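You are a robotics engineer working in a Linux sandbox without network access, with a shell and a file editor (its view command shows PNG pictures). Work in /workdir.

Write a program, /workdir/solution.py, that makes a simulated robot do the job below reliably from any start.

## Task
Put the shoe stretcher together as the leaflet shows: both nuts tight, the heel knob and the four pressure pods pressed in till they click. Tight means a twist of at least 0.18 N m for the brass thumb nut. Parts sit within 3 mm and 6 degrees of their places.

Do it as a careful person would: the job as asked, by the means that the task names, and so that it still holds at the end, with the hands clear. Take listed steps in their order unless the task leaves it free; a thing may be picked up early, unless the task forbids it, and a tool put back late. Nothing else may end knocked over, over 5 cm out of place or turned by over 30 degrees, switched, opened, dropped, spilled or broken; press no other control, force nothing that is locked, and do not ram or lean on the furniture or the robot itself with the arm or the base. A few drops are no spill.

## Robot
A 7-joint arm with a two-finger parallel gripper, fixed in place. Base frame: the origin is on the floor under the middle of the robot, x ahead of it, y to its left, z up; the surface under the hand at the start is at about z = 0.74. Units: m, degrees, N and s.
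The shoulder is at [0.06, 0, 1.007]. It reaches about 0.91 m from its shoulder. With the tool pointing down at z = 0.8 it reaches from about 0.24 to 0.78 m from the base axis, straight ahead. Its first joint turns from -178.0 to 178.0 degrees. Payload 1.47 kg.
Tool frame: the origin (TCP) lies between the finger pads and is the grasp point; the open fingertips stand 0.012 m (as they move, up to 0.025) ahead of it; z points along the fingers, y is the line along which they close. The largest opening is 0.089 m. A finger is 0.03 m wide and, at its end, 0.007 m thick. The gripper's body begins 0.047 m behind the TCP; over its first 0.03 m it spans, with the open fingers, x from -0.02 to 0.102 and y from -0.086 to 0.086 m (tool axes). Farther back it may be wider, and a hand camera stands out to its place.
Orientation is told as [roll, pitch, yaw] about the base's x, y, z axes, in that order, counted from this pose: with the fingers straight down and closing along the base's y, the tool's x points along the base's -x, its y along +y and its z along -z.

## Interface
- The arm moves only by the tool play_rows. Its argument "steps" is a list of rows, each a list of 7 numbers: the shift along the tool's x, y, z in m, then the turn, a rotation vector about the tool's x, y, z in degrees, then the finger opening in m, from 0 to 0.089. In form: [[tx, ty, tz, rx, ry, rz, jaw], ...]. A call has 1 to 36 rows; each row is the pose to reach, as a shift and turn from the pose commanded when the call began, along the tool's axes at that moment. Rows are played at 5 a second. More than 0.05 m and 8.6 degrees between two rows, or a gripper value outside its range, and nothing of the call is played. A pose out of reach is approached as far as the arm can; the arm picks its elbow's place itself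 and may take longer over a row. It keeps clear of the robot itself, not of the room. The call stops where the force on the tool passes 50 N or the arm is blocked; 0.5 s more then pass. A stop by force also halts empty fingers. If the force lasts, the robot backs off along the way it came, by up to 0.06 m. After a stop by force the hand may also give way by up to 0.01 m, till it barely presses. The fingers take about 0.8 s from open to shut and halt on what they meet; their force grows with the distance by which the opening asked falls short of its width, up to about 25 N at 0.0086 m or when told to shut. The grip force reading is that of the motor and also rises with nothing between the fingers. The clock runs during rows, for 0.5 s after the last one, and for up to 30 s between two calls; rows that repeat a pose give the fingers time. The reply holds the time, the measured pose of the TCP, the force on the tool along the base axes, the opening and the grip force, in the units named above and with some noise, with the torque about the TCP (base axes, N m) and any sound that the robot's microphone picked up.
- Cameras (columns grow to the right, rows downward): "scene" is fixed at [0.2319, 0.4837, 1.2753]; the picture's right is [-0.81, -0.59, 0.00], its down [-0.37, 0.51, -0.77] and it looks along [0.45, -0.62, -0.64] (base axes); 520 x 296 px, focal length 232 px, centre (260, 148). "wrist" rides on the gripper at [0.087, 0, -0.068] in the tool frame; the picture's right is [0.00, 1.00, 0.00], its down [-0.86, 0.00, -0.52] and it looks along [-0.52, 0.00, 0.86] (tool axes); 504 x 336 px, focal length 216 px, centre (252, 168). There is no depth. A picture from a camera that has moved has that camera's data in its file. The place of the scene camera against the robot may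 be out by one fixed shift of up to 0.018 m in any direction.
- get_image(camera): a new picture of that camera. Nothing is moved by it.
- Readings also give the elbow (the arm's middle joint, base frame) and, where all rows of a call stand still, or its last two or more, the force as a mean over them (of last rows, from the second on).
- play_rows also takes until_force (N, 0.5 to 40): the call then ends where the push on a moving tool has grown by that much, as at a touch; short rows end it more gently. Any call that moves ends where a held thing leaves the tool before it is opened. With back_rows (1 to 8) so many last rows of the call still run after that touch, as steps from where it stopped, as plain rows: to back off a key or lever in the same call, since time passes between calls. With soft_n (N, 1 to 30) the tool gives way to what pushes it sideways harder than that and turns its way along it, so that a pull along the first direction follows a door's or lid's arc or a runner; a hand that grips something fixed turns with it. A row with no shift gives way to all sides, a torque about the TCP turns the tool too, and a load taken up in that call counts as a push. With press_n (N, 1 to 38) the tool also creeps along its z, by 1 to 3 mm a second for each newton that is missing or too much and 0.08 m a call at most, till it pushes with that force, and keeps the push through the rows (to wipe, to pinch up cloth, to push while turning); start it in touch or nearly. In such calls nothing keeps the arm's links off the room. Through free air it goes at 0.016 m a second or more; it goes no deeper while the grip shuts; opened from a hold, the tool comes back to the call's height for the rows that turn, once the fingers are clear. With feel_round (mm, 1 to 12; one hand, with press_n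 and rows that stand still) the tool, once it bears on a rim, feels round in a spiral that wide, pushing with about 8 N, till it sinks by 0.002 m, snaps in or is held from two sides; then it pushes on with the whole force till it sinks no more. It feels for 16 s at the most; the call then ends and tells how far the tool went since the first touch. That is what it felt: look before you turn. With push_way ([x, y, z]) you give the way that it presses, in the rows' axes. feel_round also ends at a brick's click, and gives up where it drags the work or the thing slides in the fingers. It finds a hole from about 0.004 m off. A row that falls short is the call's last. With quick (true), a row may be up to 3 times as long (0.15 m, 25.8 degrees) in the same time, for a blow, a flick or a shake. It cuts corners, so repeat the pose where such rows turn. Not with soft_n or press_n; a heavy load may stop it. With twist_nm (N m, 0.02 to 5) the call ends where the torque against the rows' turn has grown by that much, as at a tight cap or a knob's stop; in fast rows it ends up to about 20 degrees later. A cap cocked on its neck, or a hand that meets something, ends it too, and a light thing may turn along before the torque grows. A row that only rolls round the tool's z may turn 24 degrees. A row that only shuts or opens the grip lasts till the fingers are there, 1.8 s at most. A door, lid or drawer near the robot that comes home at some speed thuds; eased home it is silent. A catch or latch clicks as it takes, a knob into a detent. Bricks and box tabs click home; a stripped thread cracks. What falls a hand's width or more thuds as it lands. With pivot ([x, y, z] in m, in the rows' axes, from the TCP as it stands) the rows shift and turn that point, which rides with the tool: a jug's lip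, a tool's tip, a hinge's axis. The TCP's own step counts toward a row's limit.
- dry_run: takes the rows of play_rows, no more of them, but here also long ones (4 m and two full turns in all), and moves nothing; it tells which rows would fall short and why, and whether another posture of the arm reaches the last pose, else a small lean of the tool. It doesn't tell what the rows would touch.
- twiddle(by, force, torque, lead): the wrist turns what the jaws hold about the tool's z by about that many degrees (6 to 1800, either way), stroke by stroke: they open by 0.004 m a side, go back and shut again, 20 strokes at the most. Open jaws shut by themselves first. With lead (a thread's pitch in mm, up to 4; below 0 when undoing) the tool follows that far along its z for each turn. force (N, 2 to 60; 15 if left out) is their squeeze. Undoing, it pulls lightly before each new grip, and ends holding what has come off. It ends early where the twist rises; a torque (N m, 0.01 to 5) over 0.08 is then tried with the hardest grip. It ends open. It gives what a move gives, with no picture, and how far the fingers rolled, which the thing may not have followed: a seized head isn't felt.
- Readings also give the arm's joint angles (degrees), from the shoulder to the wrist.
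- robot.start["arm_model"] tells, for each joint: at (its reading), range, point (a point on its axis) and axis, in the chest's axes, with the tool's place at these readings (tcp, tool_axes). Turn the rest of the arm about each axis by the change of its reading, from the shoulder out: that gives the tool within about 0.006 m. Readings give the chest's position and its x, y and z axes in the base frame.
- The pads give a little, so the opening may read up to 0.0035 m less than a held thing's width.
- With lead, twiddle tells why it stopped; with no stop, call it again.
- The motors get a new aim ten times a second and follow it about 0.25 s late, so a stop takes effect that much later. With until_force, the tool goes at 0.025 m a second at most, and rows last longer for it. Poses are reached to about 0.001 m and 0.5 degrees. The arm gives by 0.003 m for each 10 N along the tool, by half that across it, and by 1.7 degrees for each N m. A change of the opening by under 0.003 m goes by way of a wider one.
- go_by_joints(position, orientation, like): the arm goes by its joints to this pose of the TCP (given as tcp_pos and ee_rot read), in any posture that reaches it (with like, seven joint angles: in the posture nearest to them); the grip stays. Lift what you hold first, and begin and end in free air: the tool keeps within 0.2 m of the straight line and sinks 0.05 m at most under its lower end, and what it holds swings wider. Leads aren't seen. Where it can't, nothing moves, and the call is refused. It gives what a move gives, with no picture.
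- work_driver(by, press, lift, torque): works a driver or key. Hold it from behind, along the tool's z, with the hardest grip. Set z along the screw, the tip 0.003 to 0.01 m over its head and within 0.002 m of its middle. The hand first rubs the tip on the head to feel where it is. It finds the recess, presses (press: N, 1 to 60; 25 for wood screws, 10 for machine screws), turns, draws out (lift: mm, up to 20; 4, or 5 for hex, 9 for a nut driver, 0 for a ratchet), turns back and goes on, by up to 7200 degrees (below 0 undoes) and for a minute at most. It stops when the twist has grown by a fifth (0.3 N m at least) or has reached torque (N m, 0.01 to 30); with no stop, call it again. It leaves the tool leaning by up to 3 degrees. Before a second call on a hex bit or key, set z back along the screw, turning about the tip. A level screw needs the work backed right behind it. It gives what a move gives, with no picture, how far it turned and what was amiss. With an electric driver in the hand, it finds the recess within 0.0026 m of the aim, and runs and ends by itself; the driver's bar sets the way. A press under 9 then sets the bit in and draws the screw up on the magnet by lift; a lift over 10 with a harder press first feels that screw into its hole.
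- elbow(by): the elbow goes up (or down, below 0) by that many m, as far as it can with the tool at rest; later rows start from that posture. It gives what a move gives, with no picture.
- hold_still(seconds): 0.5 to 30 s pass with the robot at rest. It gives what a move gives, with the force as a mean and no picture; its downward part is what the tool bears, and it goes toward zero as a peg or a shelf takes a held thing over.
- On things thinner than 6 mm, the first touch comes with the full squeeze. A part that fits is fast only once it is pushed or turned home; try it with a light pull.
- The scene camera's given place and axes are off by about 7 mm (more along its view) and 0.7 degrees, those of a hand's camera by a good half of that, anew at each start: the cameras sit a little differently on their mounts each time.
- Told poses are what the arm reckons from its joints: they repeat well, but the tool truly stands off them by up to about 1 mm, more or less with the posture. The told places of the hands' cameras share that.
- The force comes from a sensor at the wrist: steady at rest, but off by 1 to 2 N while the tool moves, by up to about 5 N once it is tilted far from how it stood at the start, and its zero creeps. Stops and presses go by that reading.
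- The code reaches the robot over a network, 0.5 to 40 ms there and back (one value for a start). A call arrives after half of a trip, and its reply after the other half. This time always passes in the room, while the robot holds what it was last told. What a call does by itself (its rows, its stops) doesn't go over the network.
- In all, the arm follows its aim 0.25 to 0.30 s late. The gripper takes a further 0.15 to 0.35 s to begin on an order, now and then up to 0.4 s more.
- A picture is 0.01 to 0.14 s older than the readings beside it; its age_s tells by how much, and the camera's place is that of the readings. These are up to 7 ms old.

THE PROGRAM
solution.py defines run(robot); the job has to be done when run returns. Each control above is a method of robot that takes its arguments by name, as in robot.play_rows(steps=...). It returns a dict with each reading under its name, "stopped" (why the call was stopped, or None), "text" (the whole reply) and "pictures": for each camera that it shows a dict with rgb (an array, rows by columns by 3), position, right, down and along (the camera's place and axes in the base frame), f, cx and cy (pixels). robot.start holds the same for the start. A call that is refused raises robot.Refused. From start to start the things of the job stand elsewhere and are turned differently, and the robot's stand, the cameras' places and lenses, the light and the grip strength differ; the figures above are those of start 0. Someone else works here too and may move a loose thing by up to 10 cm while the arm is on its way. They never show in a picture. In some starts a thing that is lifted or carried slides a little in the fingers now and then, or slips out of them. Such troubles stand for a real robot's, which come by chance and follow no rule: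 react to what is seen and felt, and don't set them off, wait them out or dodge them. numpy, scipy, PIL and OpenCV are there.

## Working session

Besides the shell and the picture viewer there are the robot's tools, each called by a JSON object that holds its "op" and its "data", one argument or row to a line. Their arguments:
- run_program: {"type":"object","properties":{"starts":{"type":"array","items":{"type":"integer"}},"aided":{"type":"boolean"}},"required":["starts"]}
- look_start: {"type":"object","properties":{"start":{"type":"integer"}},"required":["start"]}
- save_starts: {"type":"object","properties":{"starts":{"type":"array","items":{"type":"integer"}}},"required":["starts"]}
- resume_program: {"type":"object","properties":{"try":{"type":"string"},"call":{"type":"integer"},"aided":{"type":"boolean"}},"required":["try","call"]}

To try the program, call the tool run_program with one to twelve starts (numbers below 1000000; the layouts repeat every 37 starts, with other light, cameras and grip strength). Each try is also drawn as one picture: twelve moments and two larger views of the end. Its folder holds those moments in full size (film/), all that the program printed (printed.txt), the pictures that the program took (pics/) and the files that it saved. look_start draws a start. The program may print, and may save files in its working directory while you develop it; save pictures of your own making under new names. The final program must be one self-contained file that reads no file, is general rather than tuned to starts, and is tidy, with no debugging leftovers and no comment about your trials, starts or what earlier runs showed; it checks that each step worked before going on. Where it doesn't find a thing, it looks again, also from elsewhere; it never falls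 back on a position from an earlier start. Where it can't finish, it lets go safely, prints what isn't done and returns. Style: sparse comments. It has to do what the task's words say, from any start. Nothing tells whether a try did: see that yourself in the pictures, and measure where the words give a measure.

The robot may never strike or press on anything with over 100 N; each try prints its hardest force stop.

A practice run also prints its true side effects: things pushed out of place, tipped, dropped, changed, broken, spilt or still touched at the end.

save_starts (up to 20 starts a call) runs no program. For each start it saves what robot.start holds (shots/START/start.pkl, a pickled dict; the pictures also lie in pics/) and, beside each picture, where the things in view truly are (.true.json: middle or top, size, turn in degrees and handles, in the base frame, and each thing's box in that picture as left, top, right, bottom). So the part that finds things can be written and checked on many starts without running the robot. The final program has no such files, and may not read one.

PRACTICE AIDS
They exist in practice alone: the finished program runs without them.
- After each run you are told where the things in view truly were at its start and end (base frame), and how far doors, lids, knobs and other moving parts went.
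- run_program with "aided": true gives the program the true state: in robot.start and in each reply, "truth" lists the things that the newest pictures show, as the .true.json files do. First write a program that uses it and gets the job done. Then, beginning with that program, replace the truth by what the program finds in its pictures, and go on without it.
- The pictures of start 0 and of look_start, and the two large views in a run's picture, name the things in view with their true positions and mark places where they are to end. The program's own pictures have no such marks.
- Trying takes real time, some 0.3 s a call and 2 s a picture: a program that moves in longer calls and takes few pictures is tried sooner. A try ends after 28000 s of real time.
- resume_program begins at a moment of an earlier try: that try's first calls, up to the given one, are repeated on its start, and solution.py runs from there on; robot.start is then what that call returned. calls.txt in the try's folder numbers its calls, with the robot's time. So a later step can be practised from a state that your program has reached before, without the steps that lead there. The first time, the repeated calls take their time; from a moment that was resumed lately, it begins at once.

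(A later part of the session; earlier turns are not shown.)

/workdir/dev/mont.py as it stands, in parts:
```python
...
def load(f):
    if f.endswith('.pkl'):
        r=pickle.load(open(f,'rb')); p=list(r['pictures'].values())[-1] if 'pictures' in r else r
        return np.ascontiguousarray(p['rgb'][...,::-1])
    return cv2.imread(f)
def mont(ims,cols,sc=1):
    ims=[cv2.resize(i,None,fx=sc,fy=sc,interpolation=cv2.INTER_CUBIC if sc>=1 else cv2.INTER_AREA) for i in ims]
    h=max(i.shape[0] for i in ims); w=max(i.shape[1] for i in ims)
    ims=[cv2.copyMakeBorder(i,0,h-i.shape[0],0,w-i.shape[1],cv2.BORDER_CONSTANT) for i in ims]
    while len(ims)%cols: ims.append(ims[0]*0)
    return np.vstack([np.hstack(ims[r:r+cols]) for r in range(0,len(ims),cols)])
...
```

```bash
cd /workdir; ls; ls dev runs; cat dev/base2.py; cat dev/t5.py
```

```text
dev
pics
runs
shots
solution.py
start0
dev:
ba.py
base.py
base2.py
c6.npy
mont.py
ortho.py
t1.py
t2.py
t3.py
t4.py
t5.py
t6.py
t7.py

runs:
002_start4
003_start0
004_start0
005_start0
006_start0
007_start0
008_start0
009_start0
010_start1
010_start10
010_start11
010_start13
010_start2
010_start3
010_start4
010_start5
010_start6
010_start7
010_start8
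010_start9
011_start0
011_start12
011_start14
011_start15
011_start16
011_start17
011_start18
011_start19
011_start37
011_start41
import numpy as np, cv2, pickle, json
from scipy.spatial.transform import Rotation as Rot
np.set_printoptions(precision=2, suppress=True, linewidth=200)
R0 = np.diag([-1.0, 1.0, -1.0])
def rz(a): return Rot.from_euler('z', a, degrees=True).as_matrix()
def ry(a): return Rot.from_euler('y', a, degrees=True).as_matrix()
def rx(a): return Rot.from_euler('x', a, degrees=True).as_matrix()
def rpy2R(e): return Rot.from_euler('xyz', e, degrees=True).as_matrix() @ R0
def R2rpy(R): return Rot.from_matrix(R @ R0.T).as_euler('xyz', degrees=True)
def wrap(a): return (a + 180) % 360 - 180
def down(h): return rz(h + 180) @ R0
def tip(gap): return 12 + np.sqrt(55 ** 2 - (35.465 - (88.9 - gap) / 2) ** 2) - 42.039
STD = {'stopped','text','time','tcp_pos','ee_rot','force','moment','finger_gap','gripper_force','joint angles','elbow','chest position','chest axes','pictures','truth','arm_model',"joints allow a turn about the tool's z of"}
class Arm:
    def __init__(s, robot):
        s.r = robot; s.out = []; s.take(robot.start if 'tcp_pos' in robot.start else robot.hold_still(seconds=0.5)); s.jaw = min(89, s.gap) if s.last['gripper_force'] < 3 else 0
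    def take(s, r):
        s.last = r; s.p = np.array(r['tcp_pos']) * 1000 - [0, 0, 740]; s.R = rpy2R(r['ee_rot']); s.gap = r['finger_gap'] * 1000
        return r
    def log(s, tag):
        r = s.last
        print(tag, 't', r['time'], s.p, r['ee_rot'], 'F', r['force'], 'M', r['moment'], 'gap', round(s.gap, 1), r['gripper_force'], r['stopped'] or '', {k: v for k, v in r.items() if k not in STD} or '')
    def rows(s, rows, **kw):
        return s.take(s.r.play_rows(steps=[[r[0] / 1000, r[1] / 1000, r[2] / 1000, *map(float, r[3:6]), r[6] / 1000] for r in rows], **kw))
    def move(s, p=None, R=None, jaw=None, step=40, ang=8, hold=0, **kw):
        p = s.p if p is None else np.array(p, float); R = s.R if R is None else R
        s.jaw = s.jaw if jaw is None else jaw
        while True:
            d = s.R.T @ (p - s.p); rv = Rot.from_matrix(s.R.T @ R).as_rotvec(degrees=True)
            n = max(1, int(np.ceil(max(np.linalg.norm(d) / step, np.linalg.norm(rv) / ang))))
            m = min(n, 36 - hold)
            rows = [[*(d * k / n), *(rv * k / n), s.jaw] for k in range(1, m + 1)]
            r = s.rows(rows + [rows[-1]] * hold, **kw)
            if m == n or r['stopped'] or 'out of reach' in r['text']: return r
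    def fine(s, p, R, **kw):
        for k in range(3):
            s.move(p, R, hold=1, **kw)
            if np.linalg.norm(s.p - p) < 0.25: break
    def grip(s, jaw):
        s.jaw = jaw; return s.rows([[0, 0, 0, 0, 0, 0, jaw]] * 2)
    def joints(s, p, R, **kw):
        return s.take(s.r.go_by_joints(position=[float(x) for x in (np.array(p) + [0, 0, 740]) / 1000], orientation=[float(x) for x in R2rpy(R)], **kw))
    def over(s, p, h):
        az = np.degrees(np.arctan2(p[1], p[0] - 60))
        return s.joints(p, down(h), like=[az, 20, 0, 100, 0, 60, float(wrap(az - h))])
    def shot(s, tag, cam='wrist'):
        r = s.r.get_image(camera=cam)
        s.out.append(dict(tag=tag, pic=r['pictures'][cam], tcp=s.last['tcp_pos'], rot=s.last['ee_rot'], gap=s.gap, truth=r.get('truth')))
        pickle.dump(s.out, open('shots.pkl', 'wb'))
        return r.get('truth')
    def truth(s, tag, name):
        for t in s.shot(tag):
            if t['name'] == name and np.linalg.norm(np.array(t['centre'][:2]) * 1000 - s.p[:2]) < 150: print('   true', name, np.array(t['centre']) * 1000 - [0, 0, 740], t['yaw'], t['tilt'], t['foot_top_z'])
BY = -91.97
def bed(x, y, z): return np.array([411.83, -139.0, 0]) + rz(BY) @ [x, y, z]
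def loc(o, yaw, x, y): return np.array(o) + rz(yaw)[:2, :2] @ [x, y]
PARTS = [('brass wedge', [559 - .1, -22.8], 170.7 - 180, 17, 10, (76, 0, 14), 180, 8),
 ('screw spindle', loc([592, -195], -91, -5, 0), -91, 8, 13, (-65.7, 0, 16), 0, 9),
 ('heel block', loc([589.93, 69.42], 150, 5, 0), -30, 54, 15, (-94.2, 0, 14), 180, 16),
 ('left toe block', loc([442.0, 220.74], -66.3, 0, 1.7), -66.3, 37.4, 28, (68, 27.7, 14), 0, 60),
 ('right toe block', loc([327, 207], -62, -14, 0.8), -62, 37.4, 28, (68, -27.7, 14), 0, 60),
 ('hinge link', [446.5, -385.7], -20.2, 24, 12, (24, 0, 39), 90, 24),
 ('brass thumb nut', [519.58, -369.55], -80, 26, 2, (24, 26, 70), 90, 4),
 ('brass thumb nut', [654, -430], -80, 26, 2, (24, -26, 70), 90, 4),
 ('heel knob', [543, -530], -45, 20, 11, (-99.2, 0, 50), 90, 11),
 ('blue pressure pod', [268, -199], -90, 21, 10, (68, 26, 41), 0, 11),
 ('blue pressure pod', [507, -317], -90, 21, 10, (68, -26, 41), 0, 11),
 ('orange pressure pod', [376, -340], 0, 16, 10, (106, 20, 41), 0, 11)]
def run(robot):
    a = Arm(robot)
    a.over([450, -100, 250], -10)
    for name, xy, h, w, zt, dest, dh, above in PARTS:
        a.move([*xy, 130], down(h), jaw=w + 14); a.move([*xy, 70])
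        g = np.array([*xy, zt + tip(w)])
        a.fine(g, down(h), step=15); a.grip(0); a.log(name)
        a.move(g + [0, 0, 85], step=20); a.truth('held ' + name, name); a.log('  lifted')
        e = bed(*dest) + [0, 0, g[2]]; R = down(BY + dh)
        a.move([*e[:2], a.p[2]], R, step=30); a.fine(e + [0, 0, above], R, step=15); a.truth('above ' + name, name); a.log('  above'); print('   aim', e)
        a.move(e - [0, 0, 2], R, step=3, until_force=3); a.log('  touch')
        if a.p[2] > e[2] + 1.2 or 'nut' in name:
            a.rows([[0, 0, 0, 0, 0, 0, 0]] * 5, press_n=25 if 'pod' in name or 'knob' in name else 8, feel_round=4); a.log('  felt')
        a.truth('in', name)
        if 'nut' in name:
            for k in range(4):
                a.take(robot.twiddle(by=1800, lead=1.0, torque=0.25)); a.log('  twiddle'); a.truth('tw', name)
                if a.last['stopped']: break
        else: a.grip(w + 6)
        a.move(a.p + [0, 0, 80], step=20); a.truth('put', name)
```

```bash
cd /workdir; cat dev/t7.py; cat dev/t6.py; cat dev/mont.py; cat dev/ba.py
```

```text
G = {'brass wedge': (0, 0, 0, 17, 4), 'screw spindle': (-5, 0, 0, 8, 7), 'heel block': (7, 0, 0, 54, 4), 'left toe block': (-14, -0.8, 0, 37, 27.5), 'right toe block': (-14, 0.8, 0, 37, 27.5),
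     'hinge link': (0, 0, 90, 24, 8), 'brass thumb nut': (0, 0, None, 26, 1.5), 'heel knob': (0, 0, None, 20, 10), 'blue pressure pod': (0, 0, None, 21, 9.5), 'orange pressure pod': (0, 0, None, 16, 9.5)}
def run(robot):
    a = Arm(robot); T = {}; L = open('log.txt', 'w')
    def note(tr):
        for t in tr: T[(t['name'], round(t['centre'][0], 2), round(t['centre'][1], 2))] = t
    def near(tr, name, p):
        c = [t for t in tr if t['name'] == name]
        return min(c, key=lambda t: np.linalg.norm(np.array(t['centre'][:2]) * 1000 - p[:2])) if c else None
    def P(t): return np.array(t['centre']) * 1000 - [0, 0, 740]
    note(robot.start['truth'])
    bed = [t for t in T.values() if t['name'] == 'stretcher bed'][0]
    bc = P(bed); az0 = np.degrees(np.arctan2(bc[1], bc[0] - 60))
    for k, d in enumerate((-50, -17, 17, 50)):
        az = az0 + d; p = rz(az) @ [500, 0, 350] + [60, 0, 0]; R = rz(az) @ ry(-25) @ down(0)
        a.joints(p, R, like=[az, 0, 0, 100, 0, 60, 0]); note(a.shot('survey'))
    pickle.dump(list(T.values()), open('things.pkl', 'wb'))
    parts = [t for n in G for t in T.values() if t['name'] == n]
    for t in parts:
        name = t['name']; gx, gy, dh, w, zt = G[name]
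        c = P(t); r = np.hypot(c[0] - 60, c[1])
        if r > 700: continue
        a.over([bc[0], bc[1], 170], az0)
        for k in range(2):
            c = P(t) + rz(t['yaw']) @ [gx, gy, 0]; az = np.degrees(np.arctan2(c[1], c[0] - 60))
            h = az + (np.sign(az0 - az) * 100 if r > 520 else 0) if dh is None else az + (t['yaw'] + dh - az + 90) % 180 - 90
            a.move([c[0], c[1], 110], down(h), jaw=89)
            if k == 0: t = near(a.shot(name), name, c)
            if t is None: break
        if t is None or t['tilt'] > 20 and 'spindle' not in name or np.hypot(c[0] - 60, c[1]) > 705:
            print('skip', name, t, file=L); continue
        g = np.array([c[0], c[1], zt + tip(w)]); R = down(h)
        a.move(g + [0, 0, 45], R, jaw=w + 9, hold=2); a.fine(g, R, step=12); a.grip(0)
        t = near(a.shot('grip ' + name), name, c); rel0 = a.R.T @ (P(t) - a.p); s = f"{name} gap {a.gap:.1f} F{a.last['gripper_force']} "
        up = g + [0, 0, 80]
        for p in (up, [bc[0], bc[1], up[2]], up, g + [0, 0, 12]):
            a.move(p, R, step=30)
            t = near(a.last['truth'], name, a.p)
            s += f" | {np.round(a.R.T @ (P(t) - a.p) - rel0)} t{t['tilt']} g{a.gap:.1f}" if t else ' | none'
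            if a.gap < 3: s += f" LOST {a.last['time']} {a.last['stopped']} {a.last.get('sound')} at {a.p}"; break
        else:
            a.shot('held ' + name)
            a.move(g - [0, 0, 2], R, step=4, until_force=2); a.grip(w + 9); a.move(up, R, step=20)
        if 'LOST' in s:
            a.move([a.p[0], a.p[1], 200], jaw=89); a.take(robot.hold_still(seconds=2)); s += str(near(a.shot('lost ' + name), name, a.p))
        print(s, file=L, flush=True)
def run(robot):
    a = Arm(robot)
    T = {}
    def note(tr):
        for t in tr: T[(t['name'], round(t['centre'][0], 2), round(t['centre'][1], 2))] = t
    note(robot.start['truth'])
    bed = [t for t in T.values() if t['name'] == 'stretcher bed'][0]
    bc = np.array(bed['centre']) * 1000; az0 = np.degrees(np.arctan2(bc[1], bc[0] - 60))
    for k, d in enumerate((-60, -30, 0, 30, 60)):
        az = az0 + d; p = rz(az) @ [470, 0, 330] + [60, 0, 0]; R = rz(az) @ ry(-22) @ down(0)
        a.joints(p, R, like=[az, 0, 0, 100, 0, 60, 0]); note(a.shot('survey'))
    a.over([bc[0], bc[1], 200], az0)
    bx = rz(bed['yaw'])[:, 0]
    for dx, h, z in ((0, -140, 150), (60, -50, 100), (-70, 45, 100), (20, 140, 110)):
        a.over([*(bc + bx * dx)[:2], z], az0 + h); a.shot('bed')
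    parts = [t for t in T.values() if t['name'] not in ('stretcher bed', 'leaflet', 'pod rack', 'spindle rest', 'link rest') and t['size'][1] < 0.08 and t['size'][2] < 0.047]
    parts.sort(key=lambda t: np.arctan2(t['centre'][1], t['centre'][0] - .06))
    for t in parts:
        c = np.array(t['centre']) * 1000; az = np.degrees(np.arctan2(c[1], c[0] - 60))
        if 'spindle' in t['name']: c -= rz(t['yaw'])[:, 0] * 20
        r = np.hypot(c[0] - 60, c[1])
        if r > 690: c = rz(az) @ [690, 0, 0] + [60, 0, 0]
        h = az + (115 if r > 520 else 20)
        if t is parts[0]: a.over([a.p[0], a.p[1], 115], az0 + 60)
        a.move([a.p[0], a.p[1], 100]); a.move([c[0], c[1], 100], down(h)); a.move([c[0], c[1], 75], down(h)); note(a.shot(t['name']))
    pickle.dump(list(T.values()), open('things.pkl', 'wb'))
    print(len(parts), len(T), sorted(set(t['name'] for t in T.values()) - set(t['name'] for t in parts)))
import sys,pickle,cv2,numpy as np
def load(f):
    if f.endswith('.pkl'):
        r=pickle.load(open(f,'rb')); p=list(r['pictures'].values())[-1] if 'pictures' in r else r
        return np.ascontiguousarray(p['rgb'][...,::-1])
    return cv2.imread(f)
def mont(ims,cols,sc=1):
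    ims=[cv2.resize(i,None,fx=sc,fy=sc,interpolation=cv2.INTER_CUBIC if sc>=1 else cv2.INTER_AREA) for i in ims]
    h=max(i.shape[0] for i in ims); w=max(i.shape[1] for i in ims)
    ims=[cv2.copyMakeBorder(i,0,h-i.shape[0],0,w-i.shape[1],cv2.BORDER_CONSTANT) for i in ims]
    while len(ims)%cols: ims.append(ims[0]*0)
    return np.vstack([np.hstack(ims[r:r+cols]) for r in range(0,len(ims),cols)])
if __name__=='__main__':
    out,cols,sc=sys.argv[1],int(sys.argv[2]),float(sys.argv[3])
    cv2.imwrite(out,mont([load(f) for f in sys.argv[4:]],cols,sc))
import sys; sys.path.insert(0,'dev')
from base import *
from mont import mont
from scipy.optimize import least_squares
from scipy import ndimage as ndi
S=pickle.load(open('runs/006_start0/shots.pkl','rb'))
import os
MODE=int(os.environ.get('MODE',1)); W=float(os.environ.get('W',1e5))
def cam(i,c):
    p=S[i]['pic']; R=np.column_stack([p['right'],p['down'],p['along']]); t=np.array(p['position'])
    if MODE:
        T=rpy2R(S[i]['rot']); R=T@CAM_R; t=S[i]['tcp']+T@CAM_P
    return R@Rot.from_rotvec(c[3:6]).as_matrix(), t+R@c[:3]
def proj(i,P,c):
    R,t=cam(i,c); q=(np.atleast_2d(P)-t)@R; x=q[:,:2]/q[:,2:]
    x=x*(1+c[7]*(x**2).sum(1,keepdims=True))
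    return x*216.1*(1+c[6])+[251.5,167.5]
def back(i,uv,z,c):
    R,t=cam(i,c); d=R@np.r_[(np.array(uv)-[251.5,167.5])/216.1/(1+c[6]),1]; return t+d*(z-t[2])/d[2]
def blob(i,uv,sign,r=9):
    g=S[i]['pic']['rgb'].astype(float); g=g[...,0] if sign<0 else g[...,0]+g[...,2]-g[...,1]
    g=ndi.gaussian_filter(g,0.7)*sign
    u,v=np.round(uv).astype(int)
    if u<r or v<r or u>503-r or v>335-r: return None
    w=g[v-r:v+r+1,u-r:u+r+1]; bg=np.median(w); th=(bg+w.max())/2
    if w.max()-bg<35: return None
    l,n=ndi.label(w>th); m=l==l.flat[w.argmax()]
    if m[0].any() or m[-1].any() or m[:,0].any() or m[:,-1].any(): return None
    wt=np.clip((w-bg)/(w.max()-bg)*2-0.5,0,1)*ndi.binary_dilation(m)
    y,x=ndi.center_of_mass(wt); return np.array([u-r+x,v-r+y]),wt.sum()
if __name__=='__main__':
    c=np.array([-.00524,.00034,.0012,-.0052,-.0048,-.008,0,0])
    def A(i,x,y): k=i; return (90+(x-561*(k%3))/1.7,(y-442*(k//3))/1.7)
    def B(k,x,y): return (140+(x-403*(k%4))/1.8,70+(y-342*(k//4))/1.8)
    pts=[('tp1',back(1,A(1,800,223),0.756,c),1,range(1,5)),('tp2',back(1,A(1,779,300),0.756,c),1,range(1,5)),
     ('hp1',back(5,A(5,1345,757),0.76,c),1,range(5,9)),('hp2',back(5,A(5,1396,794),0.76,c),1,range(5,9)),
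     ('toe0',back(19,B(2,887,121),0.776,c),-1,range(17,21)),('toe1',back(19,B(2,991,217),0.776,c),-1,range(17,21)),('toe2',back(19,B(2,1047,289),0.776,c),-1,range(17,21)),
     ('l0',back(21,B(4,149,530),0.758,c),-1,range(21,25)),('l1',back(21,B(4,277,570),0.758,c),-1,range(21,25)),
     ('nut',np.array([0.52,-0.369,0.751]),-1,range(21,29)),('heel',back(13,(187+176/2.4,95+280/2.4),0.785,c),-1,range(13,17))]
    P=np.array([p[1] for p in pts])
    for it in range(3):
        obs=[]
        for k,p in enumerate(pts):
            for i in p[3]:
                b=blob(i,proj(i,P[k],c)[0],p[2],12 if it==0 else 9)
                if b: obs.append((k,i,b[0],b[1]))
        def res(x):
            Q=x[8:].reshape(-1,3)
            return np.r_[np.concatenate([proj(i,Q[k],x[:8])[0]-uv for k,i,uv,_ in obs]),x[:3]/0.02,x[6:8]*W,(Q[4,2]-0.776)*2000,(Q[9,2]-.751)*2000,(Q[10,2]-.785)*2000]
        o=least_squares(res,np.r_[c,P.ravel()],loss='soft_l1',x_scale=0.001); c=o.x[:8]; P=o.x[8:].reshape(-1,3)
        print(len(obs),np.sqrt(np.mean(o.fun[:2*len(obs)]**2)),c[:3]*1000,np.degrees(c[3:6]),c[6:])
    np.set_printoptions(precision=2,suppress=True)
    for k,p in enumerate(pts):
        print(p[0],P[k]*1000,(P[k]-[.412,-.139,.74])@rz(-92)*1000,[ (i,tuple(np.round(o.fun[2*n:2*n+2],1).tolist())) for n,(kk,i,_,_) in enumerate(obs) if kk==k])
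    np.save('dev/c6.npy',c)
    for i in ():
        p=S[i]['pic']; R=rpy2R(S[i]['rot']); print(R.T@(p['position']-S[i]['tcp'])*1000, R.T@p['along']*100)
```

View /workdir/start0/pics/000_scene.png

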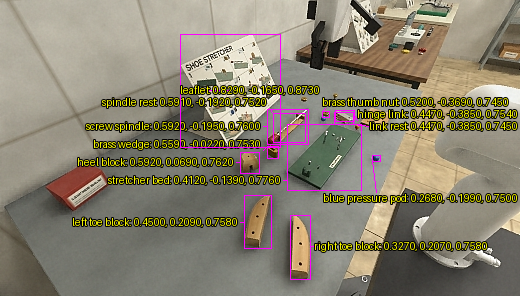

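View /workdir/start0/pics/000_wrist.png

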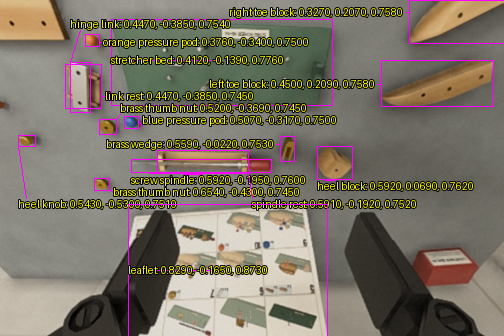

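```bash
cd /workdir; for s in 0 14 15 16 17 18 19 41; do echo == $s; grep -n LOST runs/011_start$s/log.txt | sed -e "s/'size.*'yaw'/yaw/" -e "s/, 'foot.*//" -e "s/the held thing left the tool/LEFT/" | cut -c1-330; done; cat runs/011_start14/log.txt | cut -c1-170
```

```text
== 0
1:brass wedge gap 16.5 F25.2  | [0. 1. 1.] t0 g16.5 | [-0.  0.  1.] t0 g16.5 | [ 6. -2. 77.] t7 g15.9 | [57.  2. 31.] t90 g0.0 LOST 29.3 stopped in row 3: LEFT; the commanded pose is now the measured one None at [558.  -22.   66.7]{'name': 'brass wedge', 'centre': [0.613, -0.033, 0.76], yaw: 164.0, 'tilt': 90
6:hinge link gap 24.0 F25.2  | [-0. -0. -1.] t0 g24.0 | [-10.  -4.  75.] t0 g13.5 | [-23. -32.  75.] t0 g0.0 LOST 148.9 stopped in row 3: LEFT; the commanded pose is now the measured one None at [ 414.8 -169.3  112.5]{'name': 'hinge link', 'centre': [0.404, -0.131, 0.758], yaw: -114.0, 'tilt': 0
7:brass thumb nut gap 25.9 F24.9  | [-15. -97.  79.] t179 g0.0 LOST 165.0 None None at [ 520.4 -369.   105.7]{'name': 'brass thumb nut', 'centre': [0.428, -0.335, 0.745], yaw: -141.0, 'tilt': 180
== 14
5:right toe block gap 36.8 F24.6  | [ 1. -1. -0.] t0 g36.8 | [-0. -0. -0.] t0 g36.8 | [ 0. -0. -0.] t0 g36.8 | [-2. 38.  9.] t90 g0.0 LOST 132.5 None None at [330.5 279.7  63.4]{'name': 'right toe block', 'centre': [0.364, 0.259, 0.76], yaw: -94.0, 'tilt': 90
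== 15
3:heel block gap 53.6 F27.6  | [63.  5. 75.] t7 g43.2 | [79. -3. 82.] t0 g0.0 LOST 69.1 stopped in row 2: LEFT; the commanded pose is now the measured one None at [675.9  53.6 106.5]{'name': 'heel block', 'centre': [0.721, -0.004, 0.762], yaw: -53.0, 'tilt': 0
10:blue pressure pod gap 20.8 F27.7  | [-1.  0.  0.] t1 g20.8 | [-78.  92.  82.] t180 g0.0 LOST 233.3 stopped in row 8: LEFT; the commanded pose is now the measured one None at [491.1 -48.5 114.3]{'name': 'blue pressure pod', 'centre': [0.562, -0.146, 0.75], yaw: 6.0, 'tilt': 180
== 16
1:brass wedge gap 16.4 F27.6  | [ 1. -0.  1.] t0 g16.4 | [  51. -108.   72.] t37 g0.0 LOST 24.4 stopped in row 9: LEFT; the commanded pose is now the measured one None at [ 415.4 -125.1  109.5]{'name': 'brass wedge', 'centre': [0.475, -0.021, 0.763], yaw: -177.0, 'tilt': 37
4:left toe block gap 36.7 F27.9  | [ -3. -33.  54.] t0 g0.0 LOST 87.2 stopped in row 3: LEFT; the commanded pose is now the measured one None at [482.3 278.5 107.5]{'name': 'left toe block', 'centre': [0.45, 0.263, 0.758], yaw: -104.0, 'tilt': 0
5:right toe block gap 9.0 F19.9  | [-2.  5. 75.] t0 g0.0 LOST 107.4 None None at [397.4 234.4 129.1]{'name': 'right toe block', 'centre': [0.418, 0.217, 0.758], yaw: -95.0, 'tilt': 0
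9:blue pressure pod gap 0.0 F21.3  | [ 1.  0. 79.] t180 g0.0 LOST 200.1 None None at [ 649.8 -355.4  113.8]{'name': 'blue pressure pod', 'centre': [0.61, -0.318, 0.75], yaw: -37.0, 'tilt': 180
== 17
11:orange pressure pod gap 15.8 F23.8  | [ 0. -1.  1.] t1 g15.8 | [ 34. 117.  83.] t55 g0.0 LOST 273.1 stopped in row 10: LEFT; the commanded pose is now the measured one None at [ 411.5 -177.7  115. ]{'name': 'orange pressure pod', 'centre': [0.332, -0.27, 0.748], yaw: -161.0, 'tilt': 55
== 18
1:brass wedge gap 16.5 F27.4  | [ 0. -0.  3.] t3 g16.5 | [ 0. -0.  1.] t3 g16.5 | [ 61. -22.  87.] t89 g0.0 LOST 26.9 None None at [270.2 263.  109. ]{'name': 'brass wedge', 'centre': [0.294, 0.324, 0.748], yaw: -63.0, 'tilt': 90
4:right toe block gap 36.0 F28.1  | [-1. 19. 37.] t0 g0.0 LOST 93.3 stopped in row 3: LEFT; the commanded pose is now the measured one None at [215.4 452.9  90.7]{'name': 'right toe block', 'centre': [0.224, 0.43, 0.758], yaw: -12.0, 'tilt': 0
6:brass thumb nut gap 26.1 F27.1  | [0. 0. 0.] t0 g26.1 | [-49.  29.  66.] t0 g0.0 LOST 130.9 None None at [455.5 300.5 105.2]{'name': 'brass thumb nut', 'centre': [0.427, 0.25, 0.76], yaw: -123.0, 'tilt': 0
7:blue pressure pod gap 20.7 F27.6  | [-3. 14. 80.] t80 g4.5 | [-33.  47.  82.] t180 g0.0 LOST 148.0 stopped in row 3: LEFT; the commanded pose is now the measured one None at [588.8 152.  114.7]{'name': 'blue pressure pod', 'centre': [0.645, 0.141, 0.75], yaw: 42.0, 'tilt': 180
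== 19
6:brass thumb nut gap 25.6 F24.2  | [-1. -3. 68.] t121 g24.8 | [-44.  20.  80.] t180 g0.0 LOST 153.8 stopped in row 4: LEFT; the commanded pose is now the measured one None at [626.4 -57.6 106.2]{'name': 'brass thumb nut', 'centre': [0.647, -0.101, 0.745], yaw: 55.0, 'tilt': 180
== 41
4:left toe block gap 36.8 F27.4  | [ 1. 10. 35.] t0 g0.0 LOST 96.0 stopped in row 3: LEFT; the commanded pose is now the measured one None at [461.4 431.1  87.3]{'name': 'left toe block', 'centre': [0.478, 0.423, 0.758], yaw: -73.0, 'tilt': 0
5:right toe block gap 36.8 F27.9  | [-0. -0. -0.] t0 g36.8 | [11. -2. 66.] t0 g33.6 | [-26.  22.  65.] t0 g0.0 LOST 118.8 stopped in row 3: LEFT; the commanded pose is now the measured one None at [417.9 105.1 132.1]{'name': 'right toe block', 'centre': [0.428, 0.061, 0.773], yaw: -87.0, 'tilt': 0
8:brass thumb nut gap 26.1 F27.5  | [-1. 13. 81.] t0 g0.3 LOST 185.8 None None at [ 515.5 -212.2  107. ]{'name': 'brass thumb nut', 'centre': [0.509, -0.224, 0.745], yaw: -87.0, 'tilt': 0
11:blue pressure pod gap 20.9 F27.5  | [-0.  0.  0.] t1 g20.9 | [59. 61. 81.] t180 g0.0 LOST 258.6 stopped in row 13: LEFT; the commanded pose is now the measured one None at [421.1 -37.1 115.6]{'name': 'blue pressure pod', 'centre': [0.414, -0.122, 0.75], yaw: -102.0, 'tilt': 180
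brass wedge gap 16.4 F24.5  | [-0. -1.  0.] t0 g16.4 | [-1. -0.  0.] t0 g16.4 | [-0. -0.  0.] t0 g16.4 | [-1. -1.  0.] t1 g16.4
screw spindle gap 7.6 F25.0  | [ 0. -0.  0.] t10 g7.6 | [-0.  0. -0.] t10 g7.6 | [-0. -1. -0.] t10 g7.6 | [ 0. -0. -0.] t10 g7.6
heel block gap 53.6 F25.0  | [-0. -1.  0.] t1 g53.6 | [ 0. -1.  1.] t0 g53.6 | [-0.  0.  1.] t0 g53.6 | [-0.  0.  0.] t0 g53.6
left toe block gap 37.2 F24.7  | [ 1.  0. -0.] t0 g37.2 | [ 1. -0.  0.] t0 g37.2 | [ 1. -0.  1.] t0 g37.2 | [ 0. -0.  1.] t0 g37.2
right toe block gap 36.8 F24.6  | [ 1. -1. -0.] t0 g36.8 | [-0. -0. -0.] t0 g36.8 | [ 0. -0. -0.] t0 g36.8 | [-2. 38.  9.] t90 g0.0 LOST 132.5 None None at [330.5 279.7  
hinge link gap 24.0 F24.8  | [-0.  0.  1.] t0 g24.0 | [ 0. -0.  0.] t0 g24.0 | [0. 1. 0.] t0 g24.0 | [0. 0. 1.] t0 g24.0
brass thumb nut gap 26.0 F25.0  | [-0. -1.  0.] t0 g26.0 | [-0. -0. -0.] t0 g26.0 | [-0. -0. -0.] t0 g26.0 | [-0. -0.  0.] t0 g26.0
brass thumb nut gap 26.0 F24.3  | [-0. -1.  1.] t1 g26.0 | [ 0. -0.  1.] t1 g26.0 | [-0. -0.  1.] t0 g26.0 | [-1. -1.  0.] t0 g26.0
heel knob gap 20.0 F25.3  | [0. 0. 1.] t1 g20.0 | [-0. -0.  0.] t1 g20.0 | [ 0. -0.  1.] t1 g20.0 | [0. 0. 1.] t1 g20.0
blue pressure pod gap 20.8 F24.8  | [-1. -0. -0.] t0 g20.8 | [-0. -1. -1.] t1 g20.8 | [-0. -1.  0.] t0 g20.8 | [ 0. -1. -1.] t0 g20.8
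blue pressure pod gap 20.8 F24.9  | [1. 0. 1.] t1 g20.8 | [1. 0. 1.] t0 g20.8 | [ 0. -0.  0.] t1 g20.8 | [ 1. -1.  1.] t0 g20.8
orange pressure pod gap 16.0 F24.6  | [0. 0. 0.] t0 g16.0 | [ 0. -0.  0.] t0 g16.0 | [0. 0. 0.] t1 g16.0 | [0. 0. 1.] t0 g16.0
orange pressure pod gap 16.0 F25.6  | [-1.  0.  1.] t1 g16.0 | [-0.  0.  0.] t1 g16.0 | [-1.  0.  1.] t1 g16.0 | [0. 0. 1.] t1 g16.0
```

```bash
cd /workdir; cat > /tmp/m.py <<'E'
import sys; sys.path.insert(0,'dev')
from mont import *
ims=[]
for s in (1,2,3,5):
    S=pickle.load(open(f'runs/010_start{s}/shots.pkl','rb'))
    ims+=[np.ascontiguousarray(x['pic']['rgb'][...,::-1]) for x in S[1:4]]
cv2.imwrite('pics/m1.png',mont(ims,3,1))
E
python3 /tmp/m.py
```

```text
(no output)
```

View /workdir/pics/m1.png

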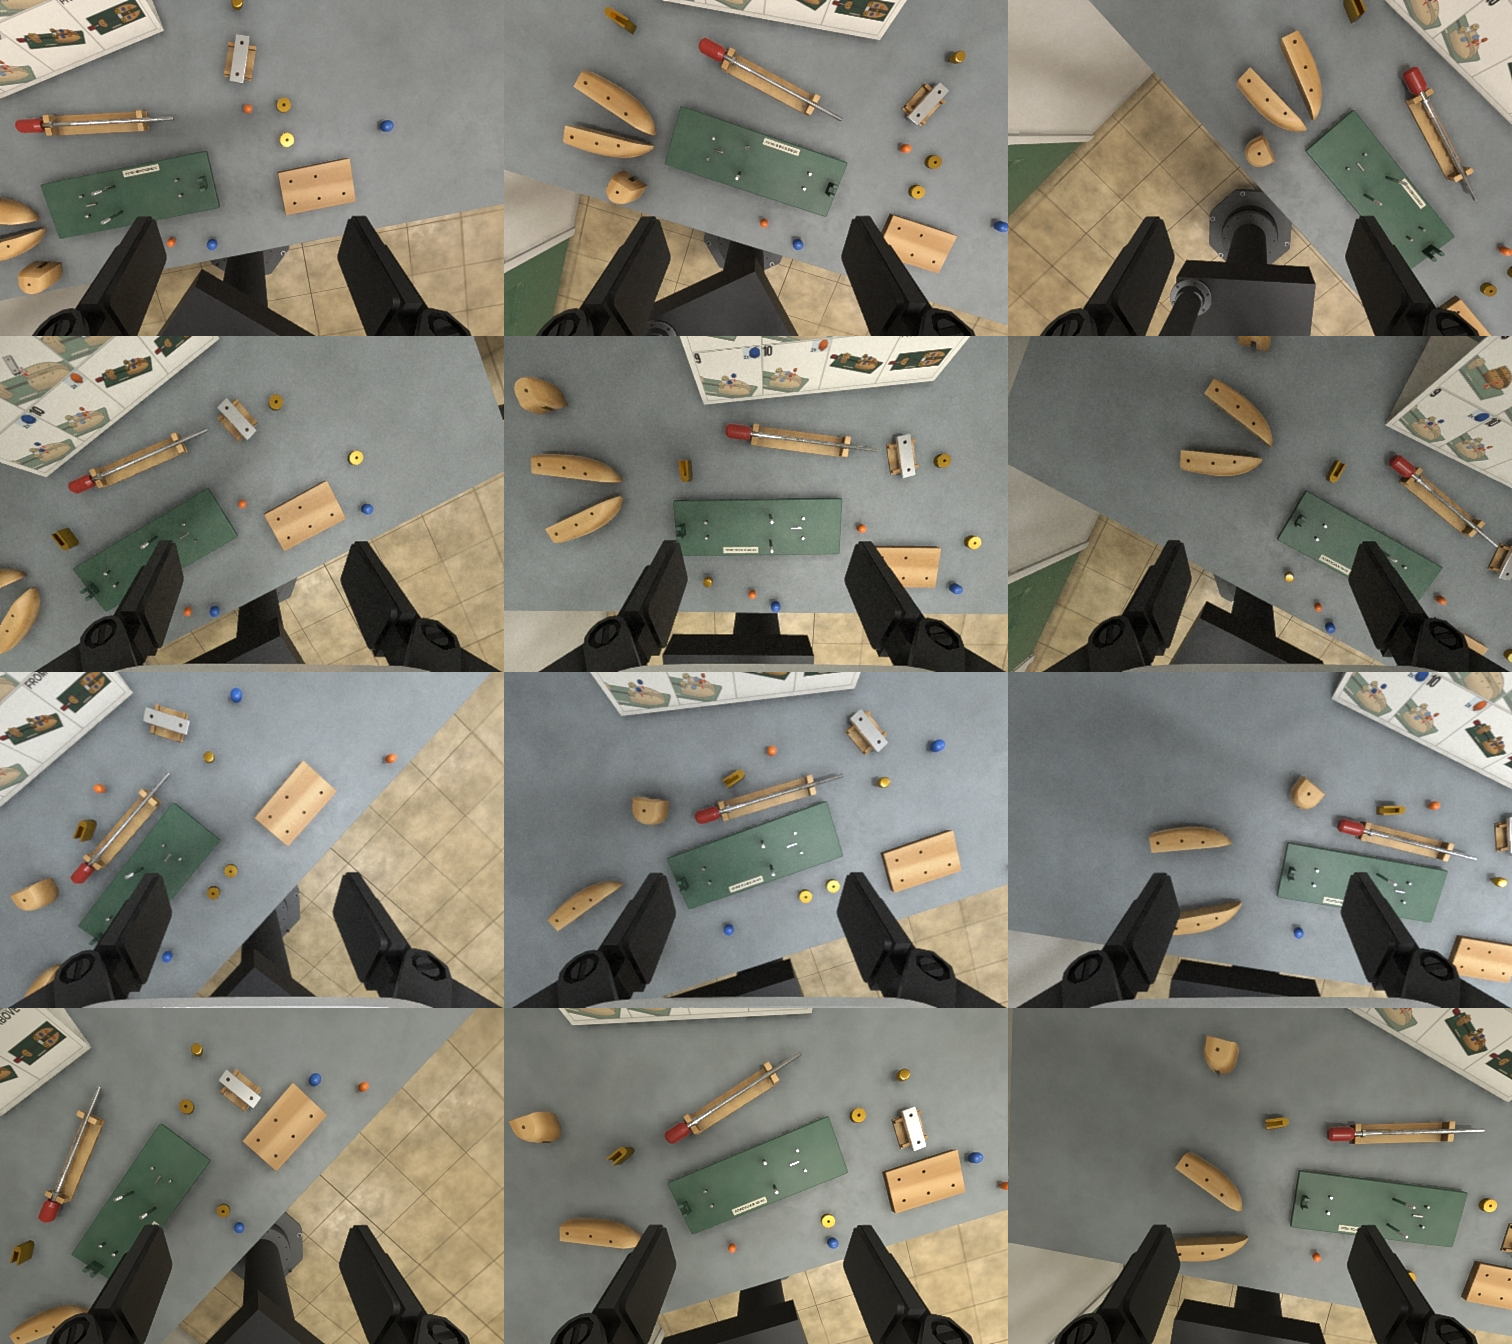

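```bash
cd /workdir; cat > /tmp/m.py <<'E'
import sys; sys.path.insert(0,'dev')
from mont import *
S=pickle.load(open('runs/006_start0/shots.pkl','rb'))
g=lambda i: np.ascontiguousarray(S[i]['pic']['rgb'][...,::-1])
ims=[g(i)[70:250,162:342] for i in (9,10,11,12,13,14,15,16,29,30,33,34,25,26,21,22)]
cv2.imwrite('pics/m1.png',mont(ims,4,2))
S=pickle.load(open('runs/007_start0/shots.pkl','rb'))
print([(i,s['tag']) for i,s in enumerate(S)])
E
python3 /tmp/m.py
```

```text
[(0, 'held brass wedge'), (1, 'scene brass wedge'), (2, 'scene brass wedge'), (3, 'put'), (4, 'held heel block'), (5, 'scene heel block'), (6, 'scene heel block'), (7, 'scene heel block'), (8, 'put'), (9, 'held left toe block'), (10, 'scene left toe block'), (11, 'scene left toe block'), (12, 'scene left toe block'), (13, 'put'), (14, 'held hinge link'), (15, 'scene hinge link'), (16, 'scene hinge link'), (17, 'put'), (18, 'held brass thumb nut'), (19, 'scene brass thumb nut'), (20, 'scene brass thumb nut'), (21, 'put'), (22, 'held heel knob'), (23, 'scene heel knob'), (24, 'scene heel knob'), (25, 'put'), (26, 'held orange pressure pod'), (27, 'scene orange pressure pod'), (28, 'scene orange pressure pod'), (29, 'put'), (30, 'held blue pressure pod'), (31, 'scene blue pressure pod'), (32, 'scene blue pressure pod'), (33, 'put')]
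```

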